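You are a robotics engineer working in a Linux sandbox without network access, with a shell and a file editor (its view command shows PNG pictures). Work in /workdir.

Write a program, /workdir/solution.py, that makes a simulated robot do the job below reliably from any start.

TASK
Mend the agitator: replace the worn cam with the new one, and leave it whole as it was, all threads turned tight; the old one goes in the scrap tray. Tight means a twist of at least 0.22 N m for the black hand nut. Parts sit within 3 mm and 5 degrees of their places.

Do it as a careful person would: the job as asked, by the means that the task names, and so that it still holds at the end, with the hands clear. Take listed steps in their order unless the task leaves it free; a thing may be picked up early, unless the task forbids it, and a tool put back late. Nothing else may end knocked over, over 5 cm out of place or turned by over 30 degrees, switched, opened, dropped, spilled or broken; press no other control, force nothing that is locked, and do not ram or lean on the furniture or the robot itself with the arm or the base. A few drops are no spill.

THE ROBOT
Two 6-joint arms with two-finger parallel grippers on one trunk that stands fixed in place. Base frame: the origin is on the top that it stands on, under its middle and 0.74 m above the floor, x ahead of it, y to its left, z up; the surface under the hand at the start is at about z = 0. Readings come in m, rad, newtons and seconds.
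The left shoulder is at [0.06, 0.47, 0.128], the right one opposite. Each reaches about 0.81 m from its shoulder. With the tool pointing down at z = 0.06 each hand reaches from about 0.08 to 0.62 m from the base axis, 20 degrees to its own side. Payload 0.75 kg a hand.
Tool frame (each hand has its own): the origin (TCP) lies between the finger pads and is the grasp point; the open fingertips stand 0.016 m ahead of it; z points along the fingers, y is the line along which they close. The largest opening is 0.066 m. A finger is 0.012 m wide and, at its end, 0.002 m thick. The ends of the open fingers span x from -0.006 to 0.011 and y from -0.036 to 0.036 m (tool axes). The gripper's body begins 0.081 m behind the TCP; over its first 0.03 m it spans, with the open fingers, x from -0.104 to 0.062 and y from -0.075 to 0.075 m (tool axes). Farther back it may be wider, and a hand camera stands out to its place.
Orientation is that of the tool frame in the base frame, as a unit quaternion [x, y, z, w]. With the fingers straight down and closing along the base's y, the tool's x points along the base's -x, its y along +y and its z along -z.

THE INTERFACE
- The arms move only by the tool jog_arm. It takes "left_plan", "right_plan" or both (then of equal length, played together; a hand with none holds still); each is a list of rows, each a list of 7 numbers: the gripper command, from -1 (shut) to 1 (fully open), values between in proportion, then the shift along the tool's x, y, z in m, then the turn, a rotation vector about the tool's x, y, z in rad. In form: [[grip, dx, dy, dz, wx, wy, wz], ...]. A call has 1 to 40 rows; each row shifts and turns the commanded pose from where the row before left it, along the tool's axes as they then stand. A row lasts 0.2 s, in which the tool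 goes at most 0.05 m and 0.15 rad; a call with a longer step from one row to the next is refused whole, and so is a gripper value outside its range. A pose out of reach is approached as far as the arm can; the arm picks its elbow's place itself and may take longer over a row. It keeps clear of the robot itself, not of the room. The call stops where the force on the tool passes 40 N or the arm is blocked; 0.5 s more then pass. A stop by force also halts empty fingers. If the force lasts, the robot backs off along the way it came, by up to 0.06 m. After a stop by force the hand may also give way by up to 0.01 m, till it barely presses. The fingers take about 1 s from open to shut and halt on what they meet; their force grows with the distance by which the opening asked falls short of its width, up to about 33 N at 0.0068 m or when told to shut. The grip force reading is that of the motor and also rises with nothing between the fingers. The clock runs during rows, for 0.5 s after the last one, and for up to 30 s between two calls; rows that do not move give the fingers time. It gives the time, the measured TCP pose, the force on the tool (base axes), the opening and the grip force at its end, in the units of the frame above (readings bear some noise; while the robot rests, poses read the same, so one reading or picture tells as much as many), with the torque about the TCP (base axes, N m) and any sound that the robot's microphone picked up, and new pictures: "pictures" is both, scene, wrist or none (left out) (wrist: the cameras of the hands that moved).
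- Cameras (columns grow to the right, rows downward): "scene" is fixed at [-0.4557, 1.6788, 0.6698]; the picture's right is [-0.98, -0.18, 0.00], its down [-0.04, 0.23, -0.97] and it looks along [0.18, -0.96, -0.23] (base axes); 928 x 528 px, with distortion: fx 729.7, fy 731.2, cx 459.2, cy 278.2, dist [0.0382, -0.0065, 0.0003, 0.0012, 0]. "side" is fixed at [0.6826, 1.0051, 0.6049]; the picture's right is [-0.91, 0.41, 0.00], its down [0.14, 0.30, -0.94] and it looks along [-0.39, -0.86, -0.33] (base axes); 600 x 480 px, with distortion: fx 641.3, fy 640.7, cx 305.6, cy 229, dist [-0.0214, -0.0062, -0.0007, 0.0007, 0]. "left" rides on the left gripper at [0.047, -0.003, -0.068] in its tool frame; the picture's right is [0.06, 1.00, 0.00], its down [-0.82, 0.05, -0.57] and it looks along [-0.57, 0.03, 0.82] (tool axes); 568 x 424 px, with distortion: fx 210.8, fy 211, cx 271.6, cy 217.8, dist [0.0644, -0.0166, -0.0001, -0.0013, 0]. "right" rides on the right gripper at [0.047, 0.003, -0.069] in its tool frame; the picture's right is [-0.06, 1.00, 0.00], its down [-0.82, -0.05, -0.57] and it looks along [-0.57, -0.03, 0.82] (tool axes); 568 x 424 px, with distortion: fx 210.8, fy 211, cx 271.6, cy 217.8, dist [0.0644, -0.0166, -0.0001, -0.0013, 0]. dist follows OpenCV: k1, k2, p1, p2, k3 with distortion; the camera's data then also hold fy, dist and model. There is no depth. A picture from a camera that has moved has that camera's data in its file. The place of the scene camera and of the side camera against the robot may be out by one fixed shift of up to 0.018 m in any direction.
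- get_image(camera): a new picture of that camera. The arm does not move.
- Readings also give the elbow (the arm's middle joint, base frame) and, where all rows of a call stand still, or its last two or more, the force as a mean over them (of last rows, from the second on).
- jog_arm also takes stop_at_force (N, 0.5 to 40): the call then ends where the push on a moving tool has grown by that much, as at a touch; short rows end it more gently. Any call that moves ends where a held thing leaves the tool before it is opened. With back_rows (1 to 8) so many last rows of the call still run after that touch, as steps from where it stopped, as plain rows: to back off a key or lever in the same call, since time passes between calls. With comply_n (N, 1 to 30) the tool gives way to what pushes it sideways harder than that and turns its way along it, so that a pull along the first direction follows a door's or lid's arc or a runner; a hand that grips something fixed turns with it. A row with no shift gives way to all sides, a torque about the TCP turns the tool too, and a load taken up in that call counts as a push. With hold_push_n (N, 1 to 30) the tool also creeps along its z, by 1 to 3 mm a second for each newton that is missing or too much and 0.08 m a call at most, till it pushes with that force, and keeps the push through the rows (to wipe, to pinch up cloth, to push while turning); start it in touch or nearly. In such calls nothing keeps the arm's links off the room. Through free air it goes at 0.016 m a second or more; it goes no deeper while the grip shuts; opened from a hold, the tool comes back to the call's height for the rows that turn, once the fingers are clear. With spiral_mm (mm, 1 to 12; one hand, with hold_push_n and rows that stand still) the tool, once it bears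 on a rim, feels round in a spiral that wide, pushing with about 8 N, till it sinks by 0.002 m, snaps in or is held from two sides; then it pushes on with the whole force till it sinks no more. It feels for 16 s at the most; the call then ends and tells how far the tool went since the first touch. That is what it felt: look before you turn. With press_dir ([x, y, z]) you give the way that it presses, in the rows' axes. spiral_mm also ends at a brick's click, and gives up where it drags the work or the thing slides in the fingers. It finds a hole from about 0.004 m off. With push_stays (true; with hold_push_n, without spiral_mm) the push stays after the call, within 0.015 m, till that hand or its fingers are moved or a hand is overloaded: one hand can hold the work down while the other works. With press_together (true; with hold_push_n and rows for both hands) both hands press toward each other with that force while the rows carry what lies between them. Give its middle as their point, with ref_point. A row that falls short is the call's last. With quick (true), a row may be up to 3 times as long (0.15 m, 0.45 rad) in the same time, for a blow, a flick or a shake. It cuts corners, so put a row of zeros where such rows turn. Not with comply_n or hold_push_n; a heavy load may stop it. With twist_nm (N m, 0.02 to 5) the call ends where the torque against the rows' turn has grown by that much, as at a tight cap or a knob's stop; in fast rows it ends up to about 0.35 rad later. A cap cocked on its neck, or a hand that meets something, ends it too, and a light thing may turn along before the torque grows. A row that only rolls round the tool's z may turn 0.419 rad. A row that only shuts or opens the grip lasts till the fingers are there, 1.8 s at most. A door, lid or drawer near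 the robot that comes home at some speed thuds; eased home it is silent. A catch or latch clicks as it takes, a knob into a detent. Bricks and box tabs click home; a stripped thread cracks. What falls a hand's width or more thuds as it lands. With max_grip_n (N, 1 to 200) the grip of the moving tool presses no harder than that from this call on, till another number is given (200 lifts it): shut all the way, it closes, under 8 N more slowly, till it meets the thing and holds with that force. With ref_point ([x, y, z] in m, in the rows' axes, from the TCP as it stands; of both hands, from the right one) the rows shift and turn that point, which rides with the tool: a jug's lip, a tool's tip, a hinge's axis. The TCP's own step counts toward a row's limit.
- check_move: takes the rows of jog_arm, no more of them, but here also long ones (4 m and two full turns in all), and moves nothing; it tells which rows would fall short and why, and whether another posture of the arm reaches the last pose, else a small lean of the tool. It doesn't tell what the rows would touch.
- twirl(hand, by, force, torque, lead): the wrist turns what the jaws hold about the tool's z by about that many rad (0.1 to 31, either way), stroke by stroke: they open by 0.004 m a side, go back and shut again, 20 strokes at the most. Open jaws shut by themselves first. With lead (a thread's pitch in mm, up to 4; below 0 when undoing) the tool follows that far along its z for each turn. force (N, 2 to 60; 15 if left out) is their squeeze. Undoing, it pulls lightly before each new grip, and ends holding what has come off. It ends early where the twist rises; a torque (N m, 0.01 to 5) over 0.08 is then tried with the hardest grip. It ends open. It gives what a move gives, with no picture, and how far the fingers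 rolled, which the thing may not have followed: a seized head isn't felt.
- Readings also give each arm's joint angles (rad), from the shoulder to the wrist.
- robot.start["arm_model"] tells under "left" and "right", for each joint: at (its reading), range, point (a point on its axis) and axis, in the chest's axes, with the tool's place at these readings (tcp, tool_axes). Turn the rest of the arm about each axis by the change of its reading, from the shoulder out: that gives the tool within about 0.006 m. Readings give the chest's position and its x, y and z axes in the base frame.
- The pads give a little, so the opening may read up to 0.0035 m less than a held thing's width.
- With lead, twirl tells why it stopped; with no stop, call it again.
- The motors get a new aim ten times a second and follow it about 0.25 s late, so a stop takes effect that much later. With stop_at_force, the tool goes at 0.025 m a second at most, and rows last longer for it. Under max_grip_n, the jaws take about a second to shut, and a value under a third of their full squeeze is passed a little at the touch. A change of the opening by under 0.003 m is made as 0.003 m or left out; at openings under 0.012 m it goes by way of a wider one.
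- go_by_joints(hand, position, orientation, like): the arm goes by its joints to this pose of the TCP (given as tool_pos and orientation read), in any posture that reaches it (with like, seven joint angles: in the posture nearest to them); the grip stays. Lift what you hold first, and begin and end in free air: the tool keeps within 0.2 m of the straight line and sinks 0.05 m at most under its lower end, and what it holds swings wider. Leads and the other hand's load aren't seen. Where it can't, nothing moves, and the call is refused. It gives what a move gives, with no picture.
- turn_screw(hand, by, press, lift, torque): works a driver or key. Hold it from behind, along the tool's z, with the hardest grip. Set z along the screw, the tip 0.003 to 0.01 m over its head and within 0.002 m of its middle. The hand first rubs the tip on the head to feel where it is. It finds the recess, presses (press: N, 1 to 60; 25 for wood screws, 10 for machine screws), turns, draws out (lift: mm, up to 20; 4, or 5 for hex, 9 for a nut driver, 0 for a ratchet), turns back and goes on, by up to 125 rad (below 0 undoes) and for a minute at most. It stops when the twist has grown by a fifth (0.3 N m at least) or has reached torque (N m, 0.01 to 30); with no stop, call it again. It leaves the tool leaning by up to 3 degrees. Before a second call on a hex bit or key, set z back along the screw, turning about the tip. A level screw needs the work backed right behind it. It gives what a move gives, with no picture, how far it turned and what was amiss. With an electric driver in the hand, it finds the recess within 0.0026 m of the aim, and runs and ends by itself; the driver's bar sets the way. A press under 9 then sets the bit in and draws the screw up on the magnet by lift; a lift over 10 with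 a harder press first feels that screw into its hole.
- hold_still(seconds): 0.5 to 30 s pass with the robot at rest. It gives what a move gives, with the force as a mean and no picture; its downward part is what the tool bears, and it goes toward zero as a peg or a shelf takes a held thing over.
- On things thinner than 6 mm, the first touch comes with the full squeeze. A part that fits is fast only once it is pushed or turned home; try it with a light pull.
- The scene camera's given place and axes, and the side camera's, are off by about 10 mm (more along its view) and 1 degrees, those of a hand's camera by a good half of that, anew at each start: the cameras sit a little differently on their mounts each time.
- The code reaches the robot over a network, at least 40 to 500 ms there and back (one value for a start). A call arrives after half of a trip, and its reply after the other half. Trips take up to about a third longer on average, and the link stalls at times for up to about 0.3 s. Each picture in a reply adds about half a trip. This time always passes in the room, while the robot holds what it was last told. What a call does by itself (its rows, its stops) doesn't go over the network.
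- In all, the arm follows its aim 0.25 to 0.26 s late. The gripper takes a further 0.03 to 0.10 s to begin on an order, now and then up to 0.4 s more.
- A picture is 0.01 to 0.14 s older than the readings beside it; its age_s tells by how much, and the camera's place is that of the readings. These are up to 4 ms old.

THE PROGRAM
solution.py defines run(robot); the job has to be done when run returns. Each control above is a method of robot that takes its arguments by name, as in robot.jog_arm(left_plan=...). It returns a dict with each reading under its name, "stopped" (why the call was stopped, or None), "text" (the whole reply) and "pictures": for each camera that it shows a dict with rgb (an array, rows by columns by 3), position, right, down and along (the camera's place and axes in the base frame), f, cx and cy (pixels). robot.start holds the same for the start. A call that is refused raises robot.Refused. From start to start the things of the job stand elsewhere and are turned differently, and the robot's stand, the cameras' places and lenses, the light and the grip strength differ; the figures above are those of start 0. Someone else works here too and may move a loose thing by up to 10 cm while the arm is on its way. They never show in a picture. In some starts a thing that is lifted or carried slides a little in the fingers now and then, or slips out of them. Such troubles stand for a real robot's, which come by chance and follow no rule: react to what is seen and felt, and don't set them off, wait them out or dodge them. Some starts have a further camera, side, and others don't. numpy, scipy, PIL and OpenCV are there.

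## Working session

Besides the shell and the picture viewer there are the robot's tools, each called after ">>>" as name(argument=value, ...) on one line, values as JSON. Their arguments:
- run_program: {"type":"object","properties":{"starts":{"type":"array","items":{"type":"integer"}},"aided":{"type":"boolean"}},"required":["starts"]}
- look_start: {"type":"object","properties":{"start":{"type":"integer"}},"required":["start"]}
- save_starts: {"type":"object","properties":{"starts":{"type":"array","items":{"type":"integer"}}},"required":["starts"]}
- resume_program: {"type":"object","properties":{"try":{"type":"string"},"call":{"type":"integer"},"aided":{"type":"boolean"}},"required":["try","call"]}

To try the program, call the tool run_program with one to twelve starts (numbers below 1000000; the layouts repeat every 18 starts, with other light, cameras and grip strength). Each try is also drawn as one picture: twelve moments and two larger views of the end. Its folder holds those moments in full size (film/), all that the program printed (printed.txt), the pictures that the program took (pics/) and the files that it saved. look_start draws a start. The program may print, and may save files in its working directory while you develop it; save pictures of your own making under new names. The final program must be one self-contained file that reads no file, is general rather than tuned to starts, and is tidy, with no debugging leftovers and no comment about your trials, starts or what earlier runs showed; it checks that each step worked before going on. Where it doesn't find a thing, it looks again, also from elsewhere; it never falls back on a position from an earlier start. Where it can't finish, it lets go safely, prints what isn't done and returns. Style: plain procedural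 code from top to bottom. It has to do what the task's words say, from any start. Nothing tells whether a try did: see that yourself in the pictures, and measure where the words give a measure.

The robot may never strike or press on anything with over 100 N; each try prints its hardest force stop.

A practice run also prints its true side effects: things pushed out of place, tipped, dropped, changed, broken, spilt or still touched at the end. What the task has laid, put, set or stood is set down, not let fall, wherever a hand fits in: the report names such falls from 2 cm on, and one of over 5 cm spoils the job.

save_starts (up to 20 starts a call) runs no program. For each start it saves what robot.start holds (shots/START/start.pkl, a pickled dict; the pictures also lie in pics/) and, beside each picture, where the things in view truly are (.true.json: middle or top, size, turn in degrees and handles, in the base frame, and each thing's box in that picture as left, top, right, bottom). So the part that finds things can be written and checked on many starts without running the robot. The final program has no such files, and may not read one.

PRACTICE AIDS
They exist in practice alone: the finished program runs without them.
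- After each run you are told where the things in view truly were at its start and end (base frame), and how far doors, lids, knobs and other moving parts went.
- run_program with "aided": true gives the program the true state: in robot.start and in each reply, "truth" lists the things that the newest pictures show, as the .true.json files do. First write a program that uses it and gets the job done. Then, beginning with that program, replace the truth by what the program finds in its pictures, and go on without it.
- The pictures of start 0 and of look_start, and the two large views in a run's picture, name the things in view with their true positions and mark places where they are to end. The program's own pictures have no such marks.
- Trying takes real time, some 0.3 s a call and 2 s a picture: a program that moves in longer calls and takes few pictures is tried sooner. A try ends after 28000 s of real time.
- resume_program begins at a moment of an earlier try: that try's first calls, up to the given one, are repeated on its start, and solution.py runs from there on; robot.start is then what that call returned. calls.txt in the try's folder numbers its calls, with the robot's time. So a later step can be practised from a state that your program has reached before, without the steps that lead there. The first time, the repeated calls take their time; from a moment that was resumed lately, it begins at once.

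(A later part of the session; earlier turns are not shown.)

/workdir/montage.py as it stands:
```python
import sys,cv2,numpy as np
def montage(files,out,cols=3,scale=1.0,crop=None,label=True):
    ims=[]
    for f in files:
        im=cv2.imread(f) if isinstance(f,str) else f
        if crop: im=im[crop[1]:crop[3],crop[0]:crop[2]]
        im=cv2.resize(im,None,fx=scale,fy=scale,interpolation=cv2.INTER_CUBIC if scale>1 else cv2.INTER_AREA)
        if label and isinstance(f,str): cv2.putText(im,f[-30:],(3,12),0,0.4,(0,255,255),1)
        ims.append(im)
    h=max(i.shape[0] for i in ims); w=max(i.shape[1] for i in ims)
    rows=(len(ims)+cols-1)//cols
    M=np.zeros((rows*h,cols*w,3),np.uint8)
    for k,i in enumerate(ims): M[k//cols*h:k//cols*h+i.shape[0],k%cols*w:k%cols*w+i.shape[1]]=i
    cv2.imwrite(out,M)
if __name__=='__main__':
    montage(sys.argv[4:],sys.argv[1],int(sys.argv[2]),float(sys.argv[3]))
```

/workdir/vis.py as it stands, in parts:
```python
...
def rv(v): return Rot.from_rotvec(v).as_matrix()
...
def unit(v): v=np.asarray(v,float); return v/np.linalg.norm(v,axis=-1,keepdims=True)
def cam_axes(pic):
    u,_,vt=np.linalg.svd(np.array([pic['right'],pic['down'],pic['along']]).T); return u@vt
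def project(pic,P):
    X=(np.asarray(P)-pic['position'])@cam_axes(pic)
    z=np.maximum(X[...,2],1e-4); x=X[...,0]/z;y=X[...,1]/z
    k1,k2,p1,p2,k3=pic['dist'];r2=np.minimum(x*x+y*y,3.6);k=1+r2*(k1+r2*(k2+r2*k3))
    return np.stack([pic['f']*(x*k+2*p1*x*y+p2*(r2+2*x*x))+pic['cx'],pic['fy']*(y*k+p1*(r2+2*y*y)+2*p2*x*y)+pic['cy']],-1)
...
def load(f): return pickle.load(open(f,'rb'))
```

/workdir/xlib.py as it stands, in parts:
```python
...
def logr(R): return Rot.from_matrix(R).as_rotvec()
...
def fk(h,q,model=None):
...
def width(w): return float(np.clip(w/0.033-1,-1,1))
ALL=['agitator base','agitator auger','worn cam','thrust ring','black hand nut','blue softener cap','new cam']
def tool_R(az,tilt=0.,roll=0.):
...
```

View /workdir/v/a.png

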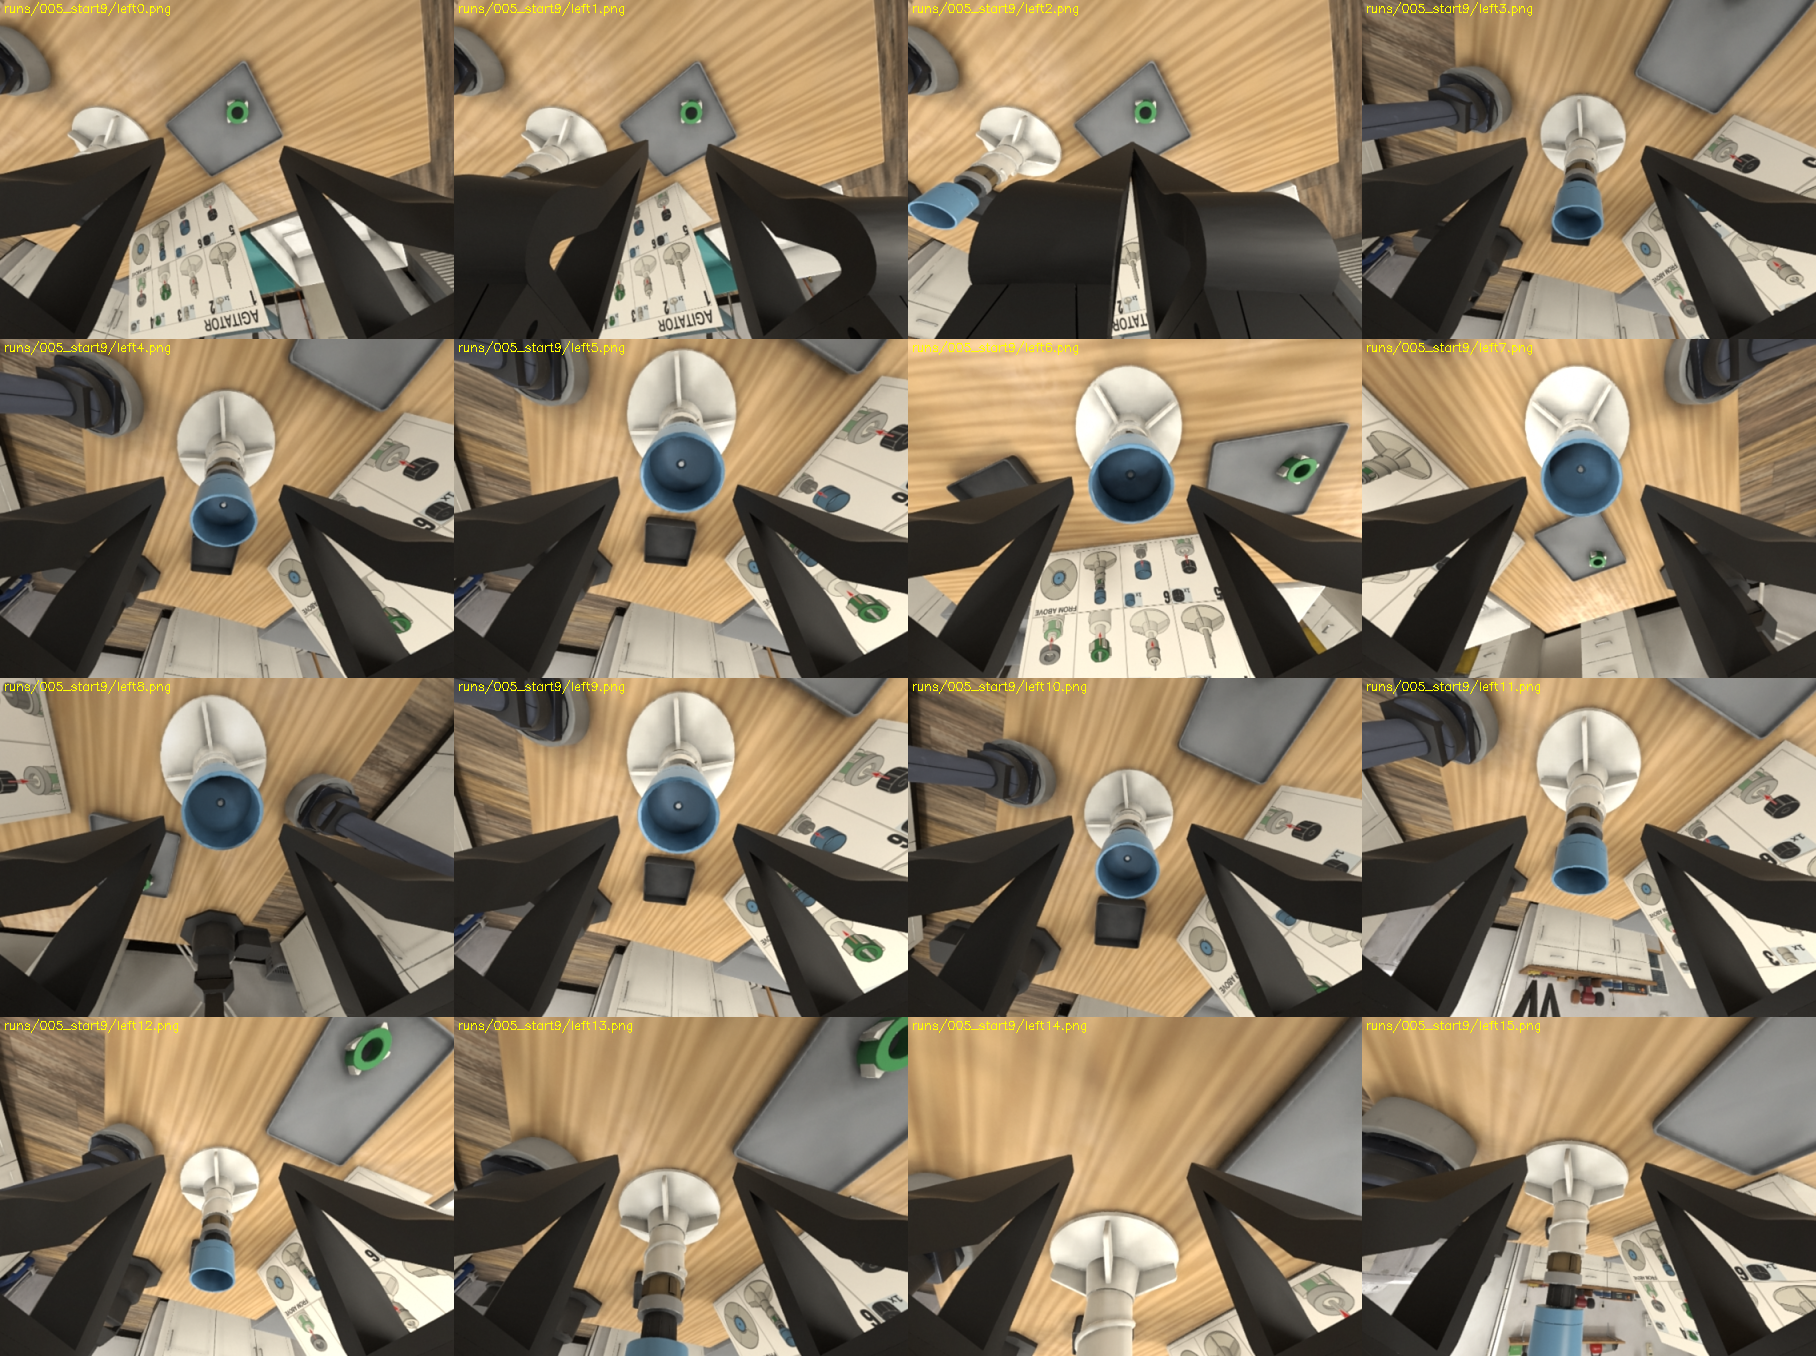

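```bash
cd /workdir; cat >> vis.py <<'E'

def hidden(eye,X,solids):
    """X (N,3), eye (3,) in body frame; solids (r,z0,z1)"""
    out=np.zeros(len(X),bool);D=eye-X
    a=D[:,0]**2+D[:,1]**2+1e-12;b=(X[:,:2]*D[:,:2]).sum(1);c0=(X[:,:2]**2).sum(1)
    dz=np.where(abs(D[:,2])<1e-9,1e-9,D[:,2])
    for r,z0,z1 in solids:
        disc=b*b-a*(c0-r*r);s=np.sqrt(np.maximum(disc,0))
        ta,tb=(z0-X[:,2])/dz,(z1-X[:,2])/dz
        lo=np.maximum(np.maximum((-b-s)/a,np.minimum(ta,tb)),0);hi=np.minimum(np.minimum((-b+s)/a,np.maximum(ta,tb)),1)
        out|=(disc>0)&(hi>lo)
    return out
def circle(r,z,n=90):
    t=(np.arange(n)+.5)*2*np.pi/n;u=np.stack([np.cos(t),np.sin(t),0*t],1)
    return r*u+[0,0,z],np.stack([-u[:,1],u[:,0],0*t],1),u
def outline(eye,r,z0,z1,n=90,sides=8):
    X,T,U=circle(r,z1,n);facing=(U[:,:2]@eye[:2])>r
    up=eye[2]>z1; dn=eye[2]<z0
    kt=~facing if up else facing; kb=~facing if dn else facing
    Xb=X-[0,0,z1-z0]
    Xs=[X[kt],Xb[kb]];Ts=[T[kt],T[kb]];Us=[U[kt]+[0,0,1],U[kb]-[0,0,1]]
    rho=np.hypot(*eye[:2])
    if rho>r*1.02 and sides:
        for s in (-1,1):
            a=np.arctan2(eye[1],eye[0])+s*np.arccos(r/rho);u=np.array([np.cos(a),np.sin(a),0])
            z=z0+(z1-z0)*(np.arange(sides)+.5)/sides
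            Xs.append(r*u+np.outer(z,[0,0,1]));Ts.append(np.tile([0,0,1.],(sides,1)));Us.append(np.tile(u,(sides,1)))
    return np.vstack(Xs),np.vstack(Ts),np.vstack(Us)
def normals(pic,X,T,U):
    uv=project(pic,X);t=unit(project(pic,X+1e-4*T)-uv+1e-12);n=np.stack([t[:,1],-t[:,0]],1)
    n*=np.where(((project(pic,X+1e-4*U)-uv)*n).sum(1)<0,-1,1)[:,None]
    return uv,n
def find_edges(F,uv,n,L):
    s=np.arange(-L-1,L+1.01,0.5);t=np.stack([-n[:,1],n[:,0]],1)
    prof=0
    for o in (-1,0,1):
        P=uv[:,None]+o*t[:,None]+s[None,:,None]*n[:,None]
        prof=prof+map_coordinates(F,[P[...,1],P[...,0]],order=1,mode='nearest')/3
    g=prof[:,:-4]-prof[:,4:];s=s[2:-2]
    k=np.argmax(g*(1-0.3*(s/L)**2),1);k=np.clip(k,1,len(s)-2);i=np.arange(len(k))
    a,b,c=g[i,k-1],g[i,k],g[i,k+1]
    off=s[k]+0.5*np.clip(0.5*(a-c)/np.minimum(a-2*b+c,-1e-6),-1,1)
    return off,b
E
cat > cal1.py <<'E'
from vis import *
from scipy.optimize import least_squares
import glob,sys
def feats(pic):
    I=pic['rgb'].astype(np.float32);R,G,B=I[...,0],I[...,1],I[...,2]
    return dict(white=B-0.5*R,blue=B-R,dim=-B,bright=B,dark=cv2.dilate((cv2.blur(I.max(2),(3,3))<62).astype(np.uint8)*(abs(B-R)<25),np.ones((7,7)))>0)
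GEO=dict(rd=0.09,zd=0.005,ro=0.0265,ri=0.0243,zc=0.221)
def edges(eye,g):
    E=[]
    sol=[(0.029,0.181,0.224),(0.029,0.05,0.16),(0.04,0.006,0.05)]
    X,T,U=outline(eye,g['rd'],0,g['zd'],120,0);k=~hidden(eye,X,sol);E.append(('white',X[k],T[k],U[k],'disc'))
    X,T,U=outline(eye,g['ro'],0.181,g['zc'],70,8);E.append(('blue',X,T,U,'cap'))
    X,T,U=circle(g['ri'],g['zc'],70);E.append(('dim',X,T,U,'in'))
    return E
def fit(pic,p,g,Ls=(30,15,6,3,2),draw=None):
    F=feats(pic);R=np.eye(3);H,W=F['white'].shape
    for L in Ls:
        eye=R.T@(pic['position']-p);obs=[]
        for f,X,T,U,tag in edges(eye,g):
            if L>6 and tag=='in' or (tag=='in' and eye[2]<0.26): continue
            uv,n=normals(pic,X@R.T+p,T@R.T,U@R.T)
            off,st=find_edges(F[f],uv,n,L);e=uv+off[:,None]*n
            ok=(e[:,0]>3)&(e[:,0]<W-4)&(e[:,1]>3)&(e[:,1]<H-4)&(st>12)
            ei=np.clip(e.round().astype(int),0,[W-1,H-1]);ok&=~F['dark'][ei[:,1],ei[:,0]]
            obs.append((X[ok],e[ok],n[ok],tag))
        X,e,n=[np.vstack([o[i] for o in obs]) for i in range(3)]
        def res(x): return ((project(pic,X@(rv([x[3],x[4],0])@R).T+p+x[:3])-e)*n).sum(1)
        s=least_squares(lambda x:np.r_[res(x),x[3:]*5],np.zeros(5),loss='cauchy',f_scale=max(0.3,L/8),x_scale=[1,1,1,5,5])
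        r=res(s.x);p=p+s.x[:3];R=rv([s.x[3],s.x[4],0])@R
    return p,R,obs,r
if __name__=='__main__':
    out=[]
    for d in sorted(glob.glob('runs/005_*')):
      for h in ('left','right'):
        for k in range(3,14):
            D=load(f'{d}/{h}{k}.pkl');pic=D['pic'];A=np.array([t for t in D['truth'] if t['name']=='agitator base'][0]['centre']);A[2]=0
            p,R,obs,r=fit(pic,A,GEO)
            out.append((d,h,k,D,A,p,R,obs))
            if '16' in d: print(d[-7:],h,k,'dp',np.round((p-A)*1000,1),'dtop',np.round((p+0.22*R[:,2]-A-[0,0,.22])*1000,1),'tilt',np.round(np.degrees(R[:2,2]),2),[len(o[0]) for o in obs],'med',np.round(np.median(abs(r)),2))
    pickle.dump(out,open('v/cal1.pkl','wb'))
E
python3 cal1.py
```

```text
start16 left 3 dp [ 13.    3.4 -11.8] dtop [  2.6  -0.5 -12.1] tilt [-2.73 -1.02] [100, 69, 70] med 0.36
start16 left 4 dp [14.2  3.8 -9.5] dtop [ 3.6 -0.7 -9.8] tilt [-2.77 -1.17] [95, 82, 70] med 0.39
start16 left 5 dp [13.8  3.1 -8.2] dtop [ 4.2 -1.6 -8.4] tilt [-2.52 -1.22] [84, 85, 70] med 0.35
start16 left 6 dp [15.2  8.1 -8.7] dtop [ 6.4  1.2 -8.9] tilt [-2.3  -1.78] [84, 85, 70] med 0.38
start16 left 7 dp [12.4 12.8 -8.3] dtop [ 5.3  4.8 -8.6] tilt [-1.84 -2.09] [84, 84, 69] med 0.35
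start16 left 8 dp [ 6.4 11.3 -8.7] dtop [ 2.7  5.3 -8.8] tilt [-0.97 -1.58] [84, 86, 70] med 0.31
start16 left 9 dp [13.5  3.3 -8.3] dtop [ 4.2 -1.4 -8.5] tilt [-2.41 -1.23] [84, 86, 70] med 0.33
start16 left 10 dp [ 9.8  6.4 -9.2] dtop [ 1.7  2.  -9.4] tilt [-2.12 -1.14] [92, 86, 70] med 0.3
start16 left 11 dp [ 15.3   0.3 -11.7] dtop [  3.9  -5.6 -12.1] tilt [-2.98 -1.55] [100, 66, 70] med 0.4
start16 left 12 dp [ 10.7   1.5 -16. ] dtop [  1.   -3.7 -16.2] tilt [-2.51 -1.38] [102, 60, 70] med 0.36
start16 left 13 dp [  3.6  -4.1 -17.5] dtop [ -4.5 -12.8 -17.8] tilt [-2.13 -2.27] [100, 25] med 0.17
start16 right 3 dp [-10.5 -20.3  -0.7] dtop [ -2.8 -18.6  -0.9] tilt [2.   0.44] [99, 74, 70] med 0.35
start16 right 4 dp [-10.4 -21.    2.4] dtop [ -2.9 -17.8   2.3] tilt [1.96 0.81] [92, 86, 70] med 0.32
start16 right 5 dp [ -9.3 -19.1   4.4] dtop [ -1.8 -15.5   4.2] tilt [1.95 0.93] [49, 86, 70] med 0.34
start16 right 6 dp [ -9.9 -11.4   4.2] dtop [-4.7 -6.5  4.1] tilt [1.36 1.28] [74, 83, 68] med 0.39
start16 right 7 dp [-0.3 -6.1  4.2] dtop [3.6 1.  4. ] tilt [1.   1.86] [83, 83, 67] med 0.3
start16 right 8 dp [  5.1 -10.4   4.7] dtop [10.8 -1.1  4.4] tilt [1.48 2.42] [80, 86, 65] med 0.32
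start16 right 9 dp [ -9.8 -19.3   4.3] dtop [ -2.1 -15.8   4.1] tilt [1.99 0.93] [56, 86, 70] med 0.32
start16 right 10 dp [ -8.9 -20.5   5.2] dtop [ -1.8 -17.    5. ] tilt [1.85 0.91] [86, 85, 70] med 0.28
start16 right 11 dp [-11.1 -20.6  -5.6] dtop [ -1.7 -17.8  -5.9] tilt [2.46 0.73] [98, 70, 66] med 0.28
start16 right 12 dp [ -8.7 -21.4  -6.4] dtop [ -1.1 -18.6  -6.6] tilt [1.97 0.74] [101, 71, 70] med 0.42
start16 right 13 dp [ -4.1 -19.   -9.8] dtop [  6.1 -10.4 -10.2] tilt [2.65 2.24] [92, 22] med 0.22
```

```bash
cd /workdir; cat > cal2.py <<'E'
from vis import *
from xlib import fk
from scipy.optimize import least_squares
from cal1 import *
data=[o for o in load('v/cal1.pkl') if o[2]<13]
# geometry with free poses
def resid(o,x,g):
    d,h,k,D,A,p,R,obs=o;out=[]
    for X,e,n,tag in obs:
        X=X.copy();r=np.hypot(X[:,0],X[:,1])[:,None]
        if tag=='disc': X[:,2]=np.where(X[:,2]>0.002,g[0],g[4])
        if tag=='cap': X[:,:2]*=g[1]/r;X[:,2]=np.where(X[:,2]<0.1811,g[3],X[:,2])
        if tag=='in': X[:,:2]*=g[2]/r
        out.append(((project(D['pic'],X@(rv([x[3],x[4],0])@R).T+p+x[:3])-e)*n).sum(1))
    return np.concatenate(out)
g=np.array([.005,.0265,.0243,.181,0.])
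for it in range(4):
    Hs=np.zeros((5,5));bs=np.zeros(5);meds=[]
    for o in data:
        s=least_squares(lambda x:resid(o,x,g),np.zeros(5),loss='cauchy',f_scale=.3,x_scale=[1,1,1,5,5]);r=resid(o,s.x,g);meds.append(np.median(abs(r)))
        w=1/(1+(r/.3)**2)
        Jx=np.array([(resid(o,s.x+1e-6*e,g)-r)/1e-6 for e in np.eye(5)]).T;Jg=np.array([(resid(o,s.x,g+1e-6*e)-r)/1e-6 for e in np.eye(5)]).T
        Jg=Jg-Jx@np.linalg.solve(Jx.T@(w[:,None]*Jx),Jx.T@(w[:,None]*Jg))
        Hs+=Jg.T@(w[:,None]*Jg);bs+=Jg.T@(w*r)
    g-=1.5*np.linalg.solve(Hs,bs);print(np.round(g*1000,2),np.mean(meds))
for o in data[::7]:
    d,h,k,D,A,p,R,obs=o
    m=load(f"shots/{d.split('start')[1]}/start.pkl")['arm_model']
    t,Rt,J=fk(h,D['r'][h+'_joint angles'],m)
    Rr=Rot.from_quat(D['r'][h+'_orientation']).as_matrix();pr=np.array(D['r'][h+'_tool_pos'])
    print(h,np.round((t-pr)*1000,1),np.round(np.degrees(logr(Rt@Rr.T)),2),'cam',np.round(Rr.T@(D['pic']['position']-pr)*1000,1),np.round(np.degrees(logr(Rr.T@cam_axes(D['pic']))),2))
E
python3 cal2.py
```

```text
[  3.01  27.81  25.41 180.7    0.92] 0.3589319741614638
[  3.23  27.98  25.54 180.77   0.27] 0.1783912180979451
[3.2900e+00 2.8010e+01 2.5560e+01 1.8078e+02 1.2000e-01] 0.1708853833078831
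[3.3000e+00 2.8010e+01 2.5560e+01 1.8078e+02 6.0000e-02] 0.17053439431452008
left [-0.1  0.1 -0. ] [-0.02  0.02  0.01] cam [ 47.6  -3.3 -67.6] [-28.14 -26.42  83.72]
left [-0.6 -0.3 -0.2] [ 0.05 -0.06 -0.04] cam [ 47.5  -3.3 -68.4] [-28.2  -26.49  83.84]
right [-0.2  0.1 -0.4] [-0.14 -0.05 -0.01] cam [ 48.8   2.6 -68.1] [-27.   -28.48  90.31]
left [-0.5 -0.3 -0.4] [ 0.06  0.02 -0.05] cam [ 47.1  -3.2 -67.7] [-28.01 -26.44  83.59]
left [ 0.6 -0.1 -0.2] [ 0.12 -0.12  0.04] cam [ 46.8  -3.5 -67.3] [-28.02 -26.38  83.67]
right [-0.3  0.1 -0.2] [-0.01  0.07  0.02] cam [ 48.5   2.7 -68.1] [-26.74 -28.59  90.22]
left [-0.5 -0.3  0.3] [-0.05  0.01  0.06] cam [ 46.8  -2.8 -67.5] [-28.18 -26.41  83.58]
left [-0.1 -0.4  0.7] [-0.14 -0.06 -0.1 ] cam [ 47.2  -2.8 -67.6] [-28.22 -26.42  83.67]
right [-0.1 -0.1 -0. ] [-0.01  0.05 -0.03] cam [ 48.5   2.6 -67.3] [-26.89 -28.53  90.21]
```

```bash
cd /workdir; sed -i 's/GEO=dict(rd=0.09,zd=0.005,ro=0.0265,ri=0.0243,zc=0.221)/GEO=dict(rd=0.09,zd=0.0033,ro=0.028,ri=0.0255,zc=0.221)/' cal1.py; python3 cal1.py >/dev/null; cat > cal3.py <<'E'
from vis import *
from xlib import fk
from scipy.optimize import least_squares
np.set_printoptions(linewidth=200,suppress=True)
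data=[o for o in load('v/cal1.pkl') if o[2]<14]
for d in sorted({o[0] for o in data}):
  m=load(f"shots/{d.split('start')[1]}/start.pkl")['arm_model']
  for h in ('left','right'):
    V=[o for o in data if o[0]==d and o[1]==h]
    pre=[]
    for o in V:
        D=o[3];t,Rt,J=fk(h,D['r'][h+'_joint angles'],m)
        X,e,n=[np.vstack([q[i] for q in o[7]]) for i in range(3)]
        tau=-J.T@np.r_[D['r'][h+'_force'],D['r'][h+'_torque']]
        pre.append((D['pic'],t,Rt,J,X,e,n,o[4],tau))
    def app(v,x):
        pic,t,Rt,J,X,e,n,A,tau=v
        dq=x[6:12].copy(); dq[1]+=x[12]*(J[2,1]+0.5);dq[2]+=x[13]*(J[2,2]+0.3)
        tw=J@dq; Re=rv(tw[3:]); tt=t+tw[:3]
        # true camera
        C=cam_axes(pic);c=pic['position']
        ct=tt+Re@(c-t+Rt@x[:3]);Ct=Re@rv(Rt@x[3:6])@C
        Ra=C@Ct.T
        return c+Ra@(A+[x[14],x[15],0]-ct),Ra
    def res(x):
        out=[]
        for v in pre:
            p,R=app(v,x);out.append(((project(v[0],v[4]@R.T+p)-v[5])*v[6]).sum(1))
        return np.r_[np.concatenate(out),x[:3]/.005,x[3:6]/.01,x[6:12]/.03,x[12:14]/.03,x[14:]/.0004]
    s=least_squares(res,np.zeros(16),loss='soft_l1',f_scale=1,x_scale=.01)
    x=s.x;print(d,h,'mount mm',np.round(x[:3]*1e3,1),'deg',np.round(np.degrees(x[3:6]),2),'dq deg',np.round(np.degrees(x[6:12]),2),'flex',np.round(x[12:14],3),'med',np.median(abs(s.fun)).round(2))
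    E=[]
    for v,o in zip(pre,V):
        p,R=app(v,x);E.append(np.r_[(o[5]+.2*o[6][:,2]-p-.2*R[:,2])*1e3,np.degrees(o[6][:2,2]-R[:2,2]),v[8][:3]])
    if '16' in d: print(np.round(E,2))
    else: print(np.std(E[:-1],0).round(2))
E
python3 cal3.py
```

```text
runs/005_start0 left mount mm [-3.3 -4.  -0.6] deg [ 0.8   0.5  -0.06] dq deg [ 0.78  0.11  0.87 -0.69 -1.99 -0.06] flex [-0.003  0.043] med 0.27
[0.17 0.48 0.35 0.06 0.13 0.28 0.45 1.02]
runs/005_start0 right mount mm [-0.1  2.2 -8. ] deg [-0.32  0.54  0.12] dq deg [-0.14 -0.67  0.81  2.97 -2.24  0.23] flex [-0.019  0.07 ] med 0.28
[0.3  5.89 1.36 0.06 1.8  0.37 0.5  1.64]
runs/005_start16 left mount mm [  7.2   0.7 -15.2] deg [ 0.41 -0.51 -0.07] dq deg [-0.58 -0.48  1.05  2.41 -1.52  1.98] flex [-0.005  0.035] med 0.22
[[ 0.28 -0.35 -0.56  0.02  0.01  0.26 -0.65 -1.97]
 [ 0.15  0.15 -0.09  0.   -0.04 -0.43 -0.47 -0.84]
 [-0.07 -0.11  0.22  0.01  0.04 -0.33  0.25 -0.4 ]
 [-0.24  0.12  0.15 -0.   -0.02 -0.1  -0.75 -0.16]
 [ 0.13  0.02  0.11 -0.04 -0.01  0.2  -0.02  1.23]
 [ 0.02 -0.09 -0.05  0.04 -0.02  0.34  0.1   0.96]
 [-0.06  0.13  0.02  0.   -0.    0.1   0.18  1.29]
 [ 0.12 -0.5  -0.44  0.05 -0.16  0.12 -0.26 -1.05]
 [-0.09 -0.13  0.14  0.04 -0.05  0.27  0.33  1.81]
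 [ 0.64 -1.6  -1.46  0.05 -0.1   0.15  0.62  1.82]
 [-0.67  0.6   1.2  -0.03  0.26 -0.15  0.51  0.72]]
runs/005_start16 right mount mm [-6.1 -3.7 -0.3] deg [ 0.4  -0.21 -0.01] dq deg [ 1.55 -0.24  0.3  -1.48 -2.22 -0.83] flex [-0.023  0.02 ] med 0.27
[[-0.08  0.56  0.4  -0.02 -0.21  0.1  -0.97 -1.93]
 [-0.27 -0.47  0.18  0.01  0.    0.15 -0.84 -2.08]
 [ 0.15  0.08  0.07 -0.01  0.06 -0.34  0.96  1.  ]
 [-0.17 -0.08  0.19 -0.02 -0.01  0.05 -0.62  0.02]
 [-0.01  0.04 -0.13 -0.03  0.04 -0.24  1.08  1.95]
 [ 0.01  0.01  0.17 -0.02  0.02 -0.17 -1.42 -1.57]
 [-0.07  0.1  -0.04 -0.    0.02  0.09 -1.16 -1.91]
 [-0.1  -0.05 -0.69  0.02  0.06 -0.35  0.06  1.15]
 [ 0.01 -0.23 -0.01 -0.03  0.01  0.44  0.06  1.75]
 [ 0.62  0.97 -0.89 -0.05 -0.07  0.31 -0.04  0.28]
 [-0.4  -0.4   0.21 -0.05 -0.04 -0.32  0.26  0.  ]]
runs/005_start9 left mount mm [-0.4 -3.3 -5. ] deg [-0.17  0.32 -0.26] dq deg [-0.76 -0.27  0.63  2.78 -0.68  1.96] flex [-0.001  0.022] med 0.33
[0.41 0.73 0.53 0.05 0.11 0.23 0.85 1.74]
runs/005_start9 right mount mm [2.7 0.8 8.2] deg [0.09 0.32 0.12] dq deg [ 0.63 -0.39  0.22 -0.4  -1.02  1.46] flex [-0.018 -0.012] med 0.31
[0.17 0.53 0.58 0.04 0.06 0.27 0.7  1.46]
```

```bash
cd /workdir; python3 -c "
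from montage import *
L=[]
for f in ['runs/005_start9/left14.png','runs/005_start9/left1.png','runs/005_start9/left2.png']:
    im=cv2.imread(f).astype(np.float32)/255
    L.append((im**0.55*255).astype(np.uint8)[150:424])
montage(L,'v/a.png',1,2.2)"
```

```text
(no output)
```

View /workdir/v/a.png

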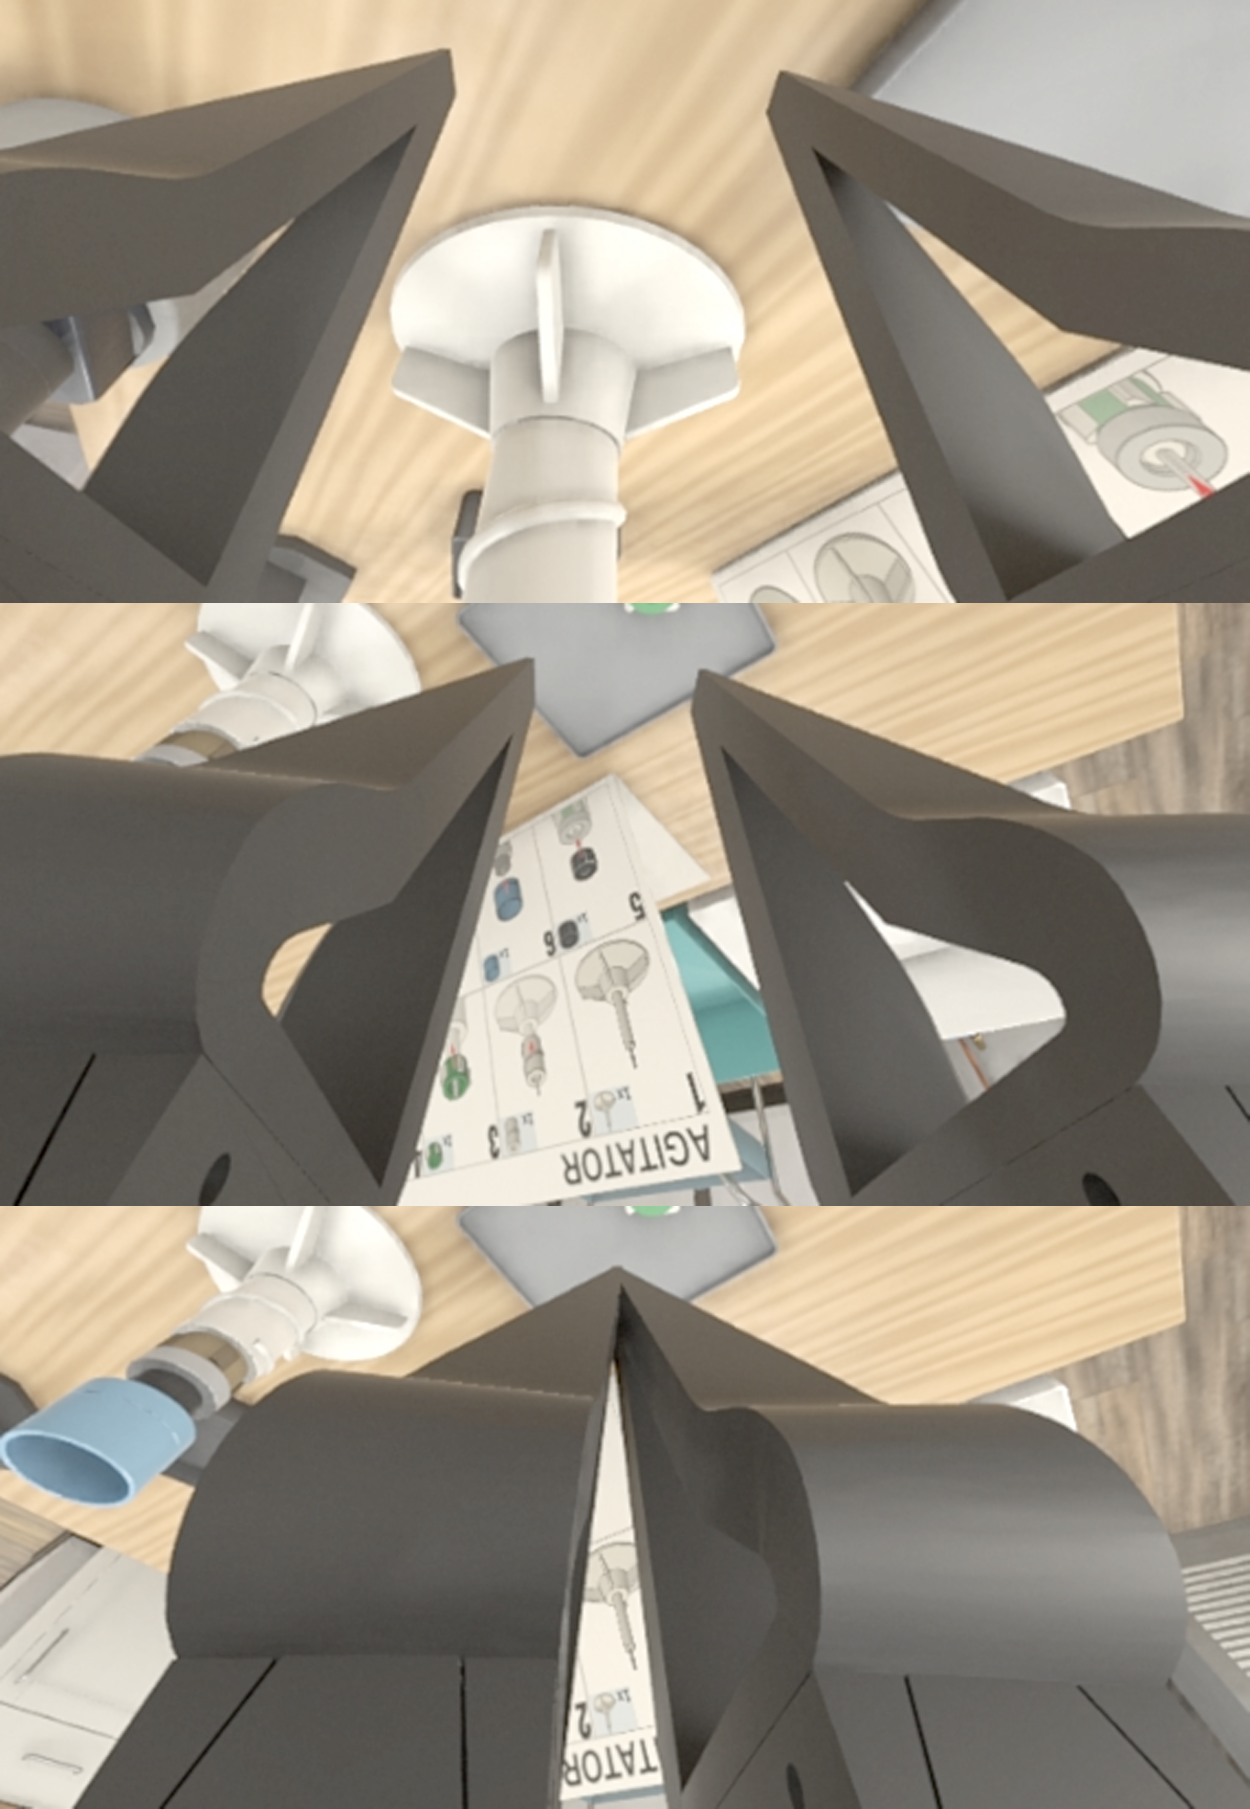

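```bash
cd /workdir; cat > cal4.py <<'E'
from vis import *
from scipy.optimize import least_squares
import glob
np.set_printoptions(linewidth=200,suppress=True)
def toolpic(pic,r,h):
    R=Rot.from_quat(r[h+'_orientation']).as_matrix();p=np.array(r[h+'_tool_pos']);q=dict(pic)
    q['position']=R.T@(pic['position']-p)
    for k in ('right','down','along'): q[k]=R.T@pic[k]
    return q
cams={}
for f in glob.glob('shots/*/start.pkl'):
    i=int(f.split('/')[1]);s=load(f)
    for h in ('left','right'):
        q=toolpic(s['pictures'][h],s,h);cams[i,h]=[(q,s[h+'_grip_width'])]
        for d in glob.glob(f'runs/005_start{i}'):
            for k in (1,14):
                D=load(f'{d}/{h}{k}.pkl');cams[i,h].append((dict(q,rgb=D['pic']['rgb']),D['r'][h+'_grip_width']))
for h in ('left','right'):
    print(h,np.mean([v[0][0]['position'] for k,v in cams.items() if k[1]==h],0),np.std([v[0][0]['position'] for k,v in cams.items() if k[1]==h],0),np.mean([logr(cam_axes(v[0][0])) for k,v in cams.items() if k[1]==h],0))
W=np.array([[.006,.001,.016],[.012,.02,-.025],[.006,.0,.016],[-.006,0,.016],[-.006,0,.016],[-.012,.003,-.05]])
def pts(W,w,seg,t,side):
    X=W[2*seg]+t[:,None]*(W[2*seg+1]-W[2*seg]);X=X+[0,w/2,0];X[:,1]*=side;return X
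def mount(X,m): return (X-[.047,0,-.068]-m[:3])@rv(m[3:])+[.047,0,-.068]
def observe(q,w,W,m,L):
    F=-np.log(q['rgb'].astype(np.float32).mean(2)+15)*100;O=[]
    for side in (-1,1):
        for seg,(a,b,n) in enumerate([(.08,1,22),(.25,.75,5),(.05,1,30)]):
            t=np.linspace(a,b,n);X=mount(pts(W,w,seg,t,side),m);T=np.tile(unit(X[-1]-X[0]),(n,1))
            U=np.tile([[1,0,.3],[0,-side,0],[0,-side,0]][seg],(n,1))
            uv,nn=normals(q,X,T,U);off,st=find_edges(F,uv,nn,L);e=uv+off[:,None]*nn
            ok=(st>25)&(e[:,0]>3)&(e[:,0]<564)&(e[:,1]<420)
            O.append((seg,t[ok],side,e[ok],nn[ok]))
    return O
def res(q,w,W,m,O): return np.concatenate([((project(q,mount(pts(W,w,seg,t,side),m))-e)*n).sum(1) for seg,t,side,e,n in O])
M={k:np.zeros(6) for k in cams};SG=np.array([.005]*3+[.01]*3);W0=W.copy()
for it,L in enumerate([30,25,20,12,12,8,5,3,2,2,2]):
    Hs=np.eye(18)/.01**2;bs=(W-W0).ravel()/.01**2;meds=[]
    for s in range(3):
        d=np.zeros(18);d[6*s:6*s+3]=unit(W[2*s+1]-W[2*s]);Hs+=np.outer(d,d)*1e9;Hs+=np.outer(np.roll(d,3),np.roll(d,3))*1e9
    for k,V in cams.items():
        Os=[observe(q,w,W,M[k],L) for q,w in V];fs=max(.3,L/6)
        f=lambda m,W=W:np.concatenate([res(q,w,W,m,O) for (q,w),O in zip(V,Os)])
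        for j in range(6):
            m=M[k];r=f(m);wt=1/(1+(r/fs)**2)/fs**2/4
            J=np.array([(f(m+1e-6*e)-r)/1e-6 for e in np.eye(6)]).T
            Hm=J.T@(wt[:,None]*J)+np.diag(1/SG**2);gm=J.T@(wt*r)+m/SG**2
            M[k]=m-np.linalg.solve(Hm,gm)
        Jw=np.array([(f(m,W+1e-6*e.reshape(6,3))-r)/1e-6 for e in np.eye(18)]).T
        B=Jw.T@(wt[:,None]*J)
        Hs+=Jw.T@(wt[:,None]*Jw)-B@np.linalg.solve(Hm,B.T);bs+=Jw.T@(wt*r)-B@np.linalg.solve(Hm,gm);meds.append(np.median(abs(r)))
    W=W-np.linalg.solve(Hs,bs).reshape(6,3);print(L,np.round(np.mean(meds),2),np.round(np.max(meds),2))
print(np.round(W*1000,2))
A=np.array(list(M.values()));print(np.round(A.mean(0)*1e3,1),np.round(A.std(0)*1e3,1))
for k in sorted(M):
    if k[0] in (0,9,16): print(k,np.round(M[k][:3]*1e3,1),np.round(np.degrees(M[k][3:]),2))
pickle.dump((W,M),open('v/cal4.pkl','wb'))
E
python3 cal4.py
```

```text
left [ 0.04718693 -0.00321256 -0.06758525] [0.00015186 0.00015508 0.00013867] [-0.49003591 -0.46164341  1.45910038]
right [ 0.04859171  0.00254863 -0.06792135] [0.00045211 0.00019732 0.00051906] [-0.4695726  -0.49741768  1.57466335]
30 3.76 8.5
25 1.07 2.89
20 0.35 2.06
12 0.2 0.53
12 0.19 0.57
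8 0.15 0.47
5 0.12 0.42
3 0.1 0.25
2 0.09 0.21
2 0.09 0.19
2 0.09 0.2
[[  8.07   2.41  16.98]
 [ 16.27  20.46 -24.1 ]
 [  6.26  -0.16  18.52]
 [ -6.17   0.3   18.28]
 [ -2.94   0.29  15.45]
 [-26.04   6.71 -47.4 ]]
[ 0.  -0.  -0.1 -0.4 -0.  -0.1] [4.4 3.3 5.7 7.7 6.3 5.8]
(0, 'left') [-3.9 -3.9  7.6] [0.59 0.54 0.34]
(0, 'right') [-1.   1.8 -2.3] [-0.06  0.5  -0.32]
(9, 'left') [-1.1 -3.7 -0.5] [-0.29  0.27 -0.54]
(9, 'right') [ 1.9  1.9 10.3] [0.22 0.37 0.73]
(16, 'left') [ 6.4  0.4 -9.3] [ 0.24 -0.59 -0.2 ]
(16, 'right') [-6.7 -3.1  1.4] [ 0.58 -0.31  0.17]
```

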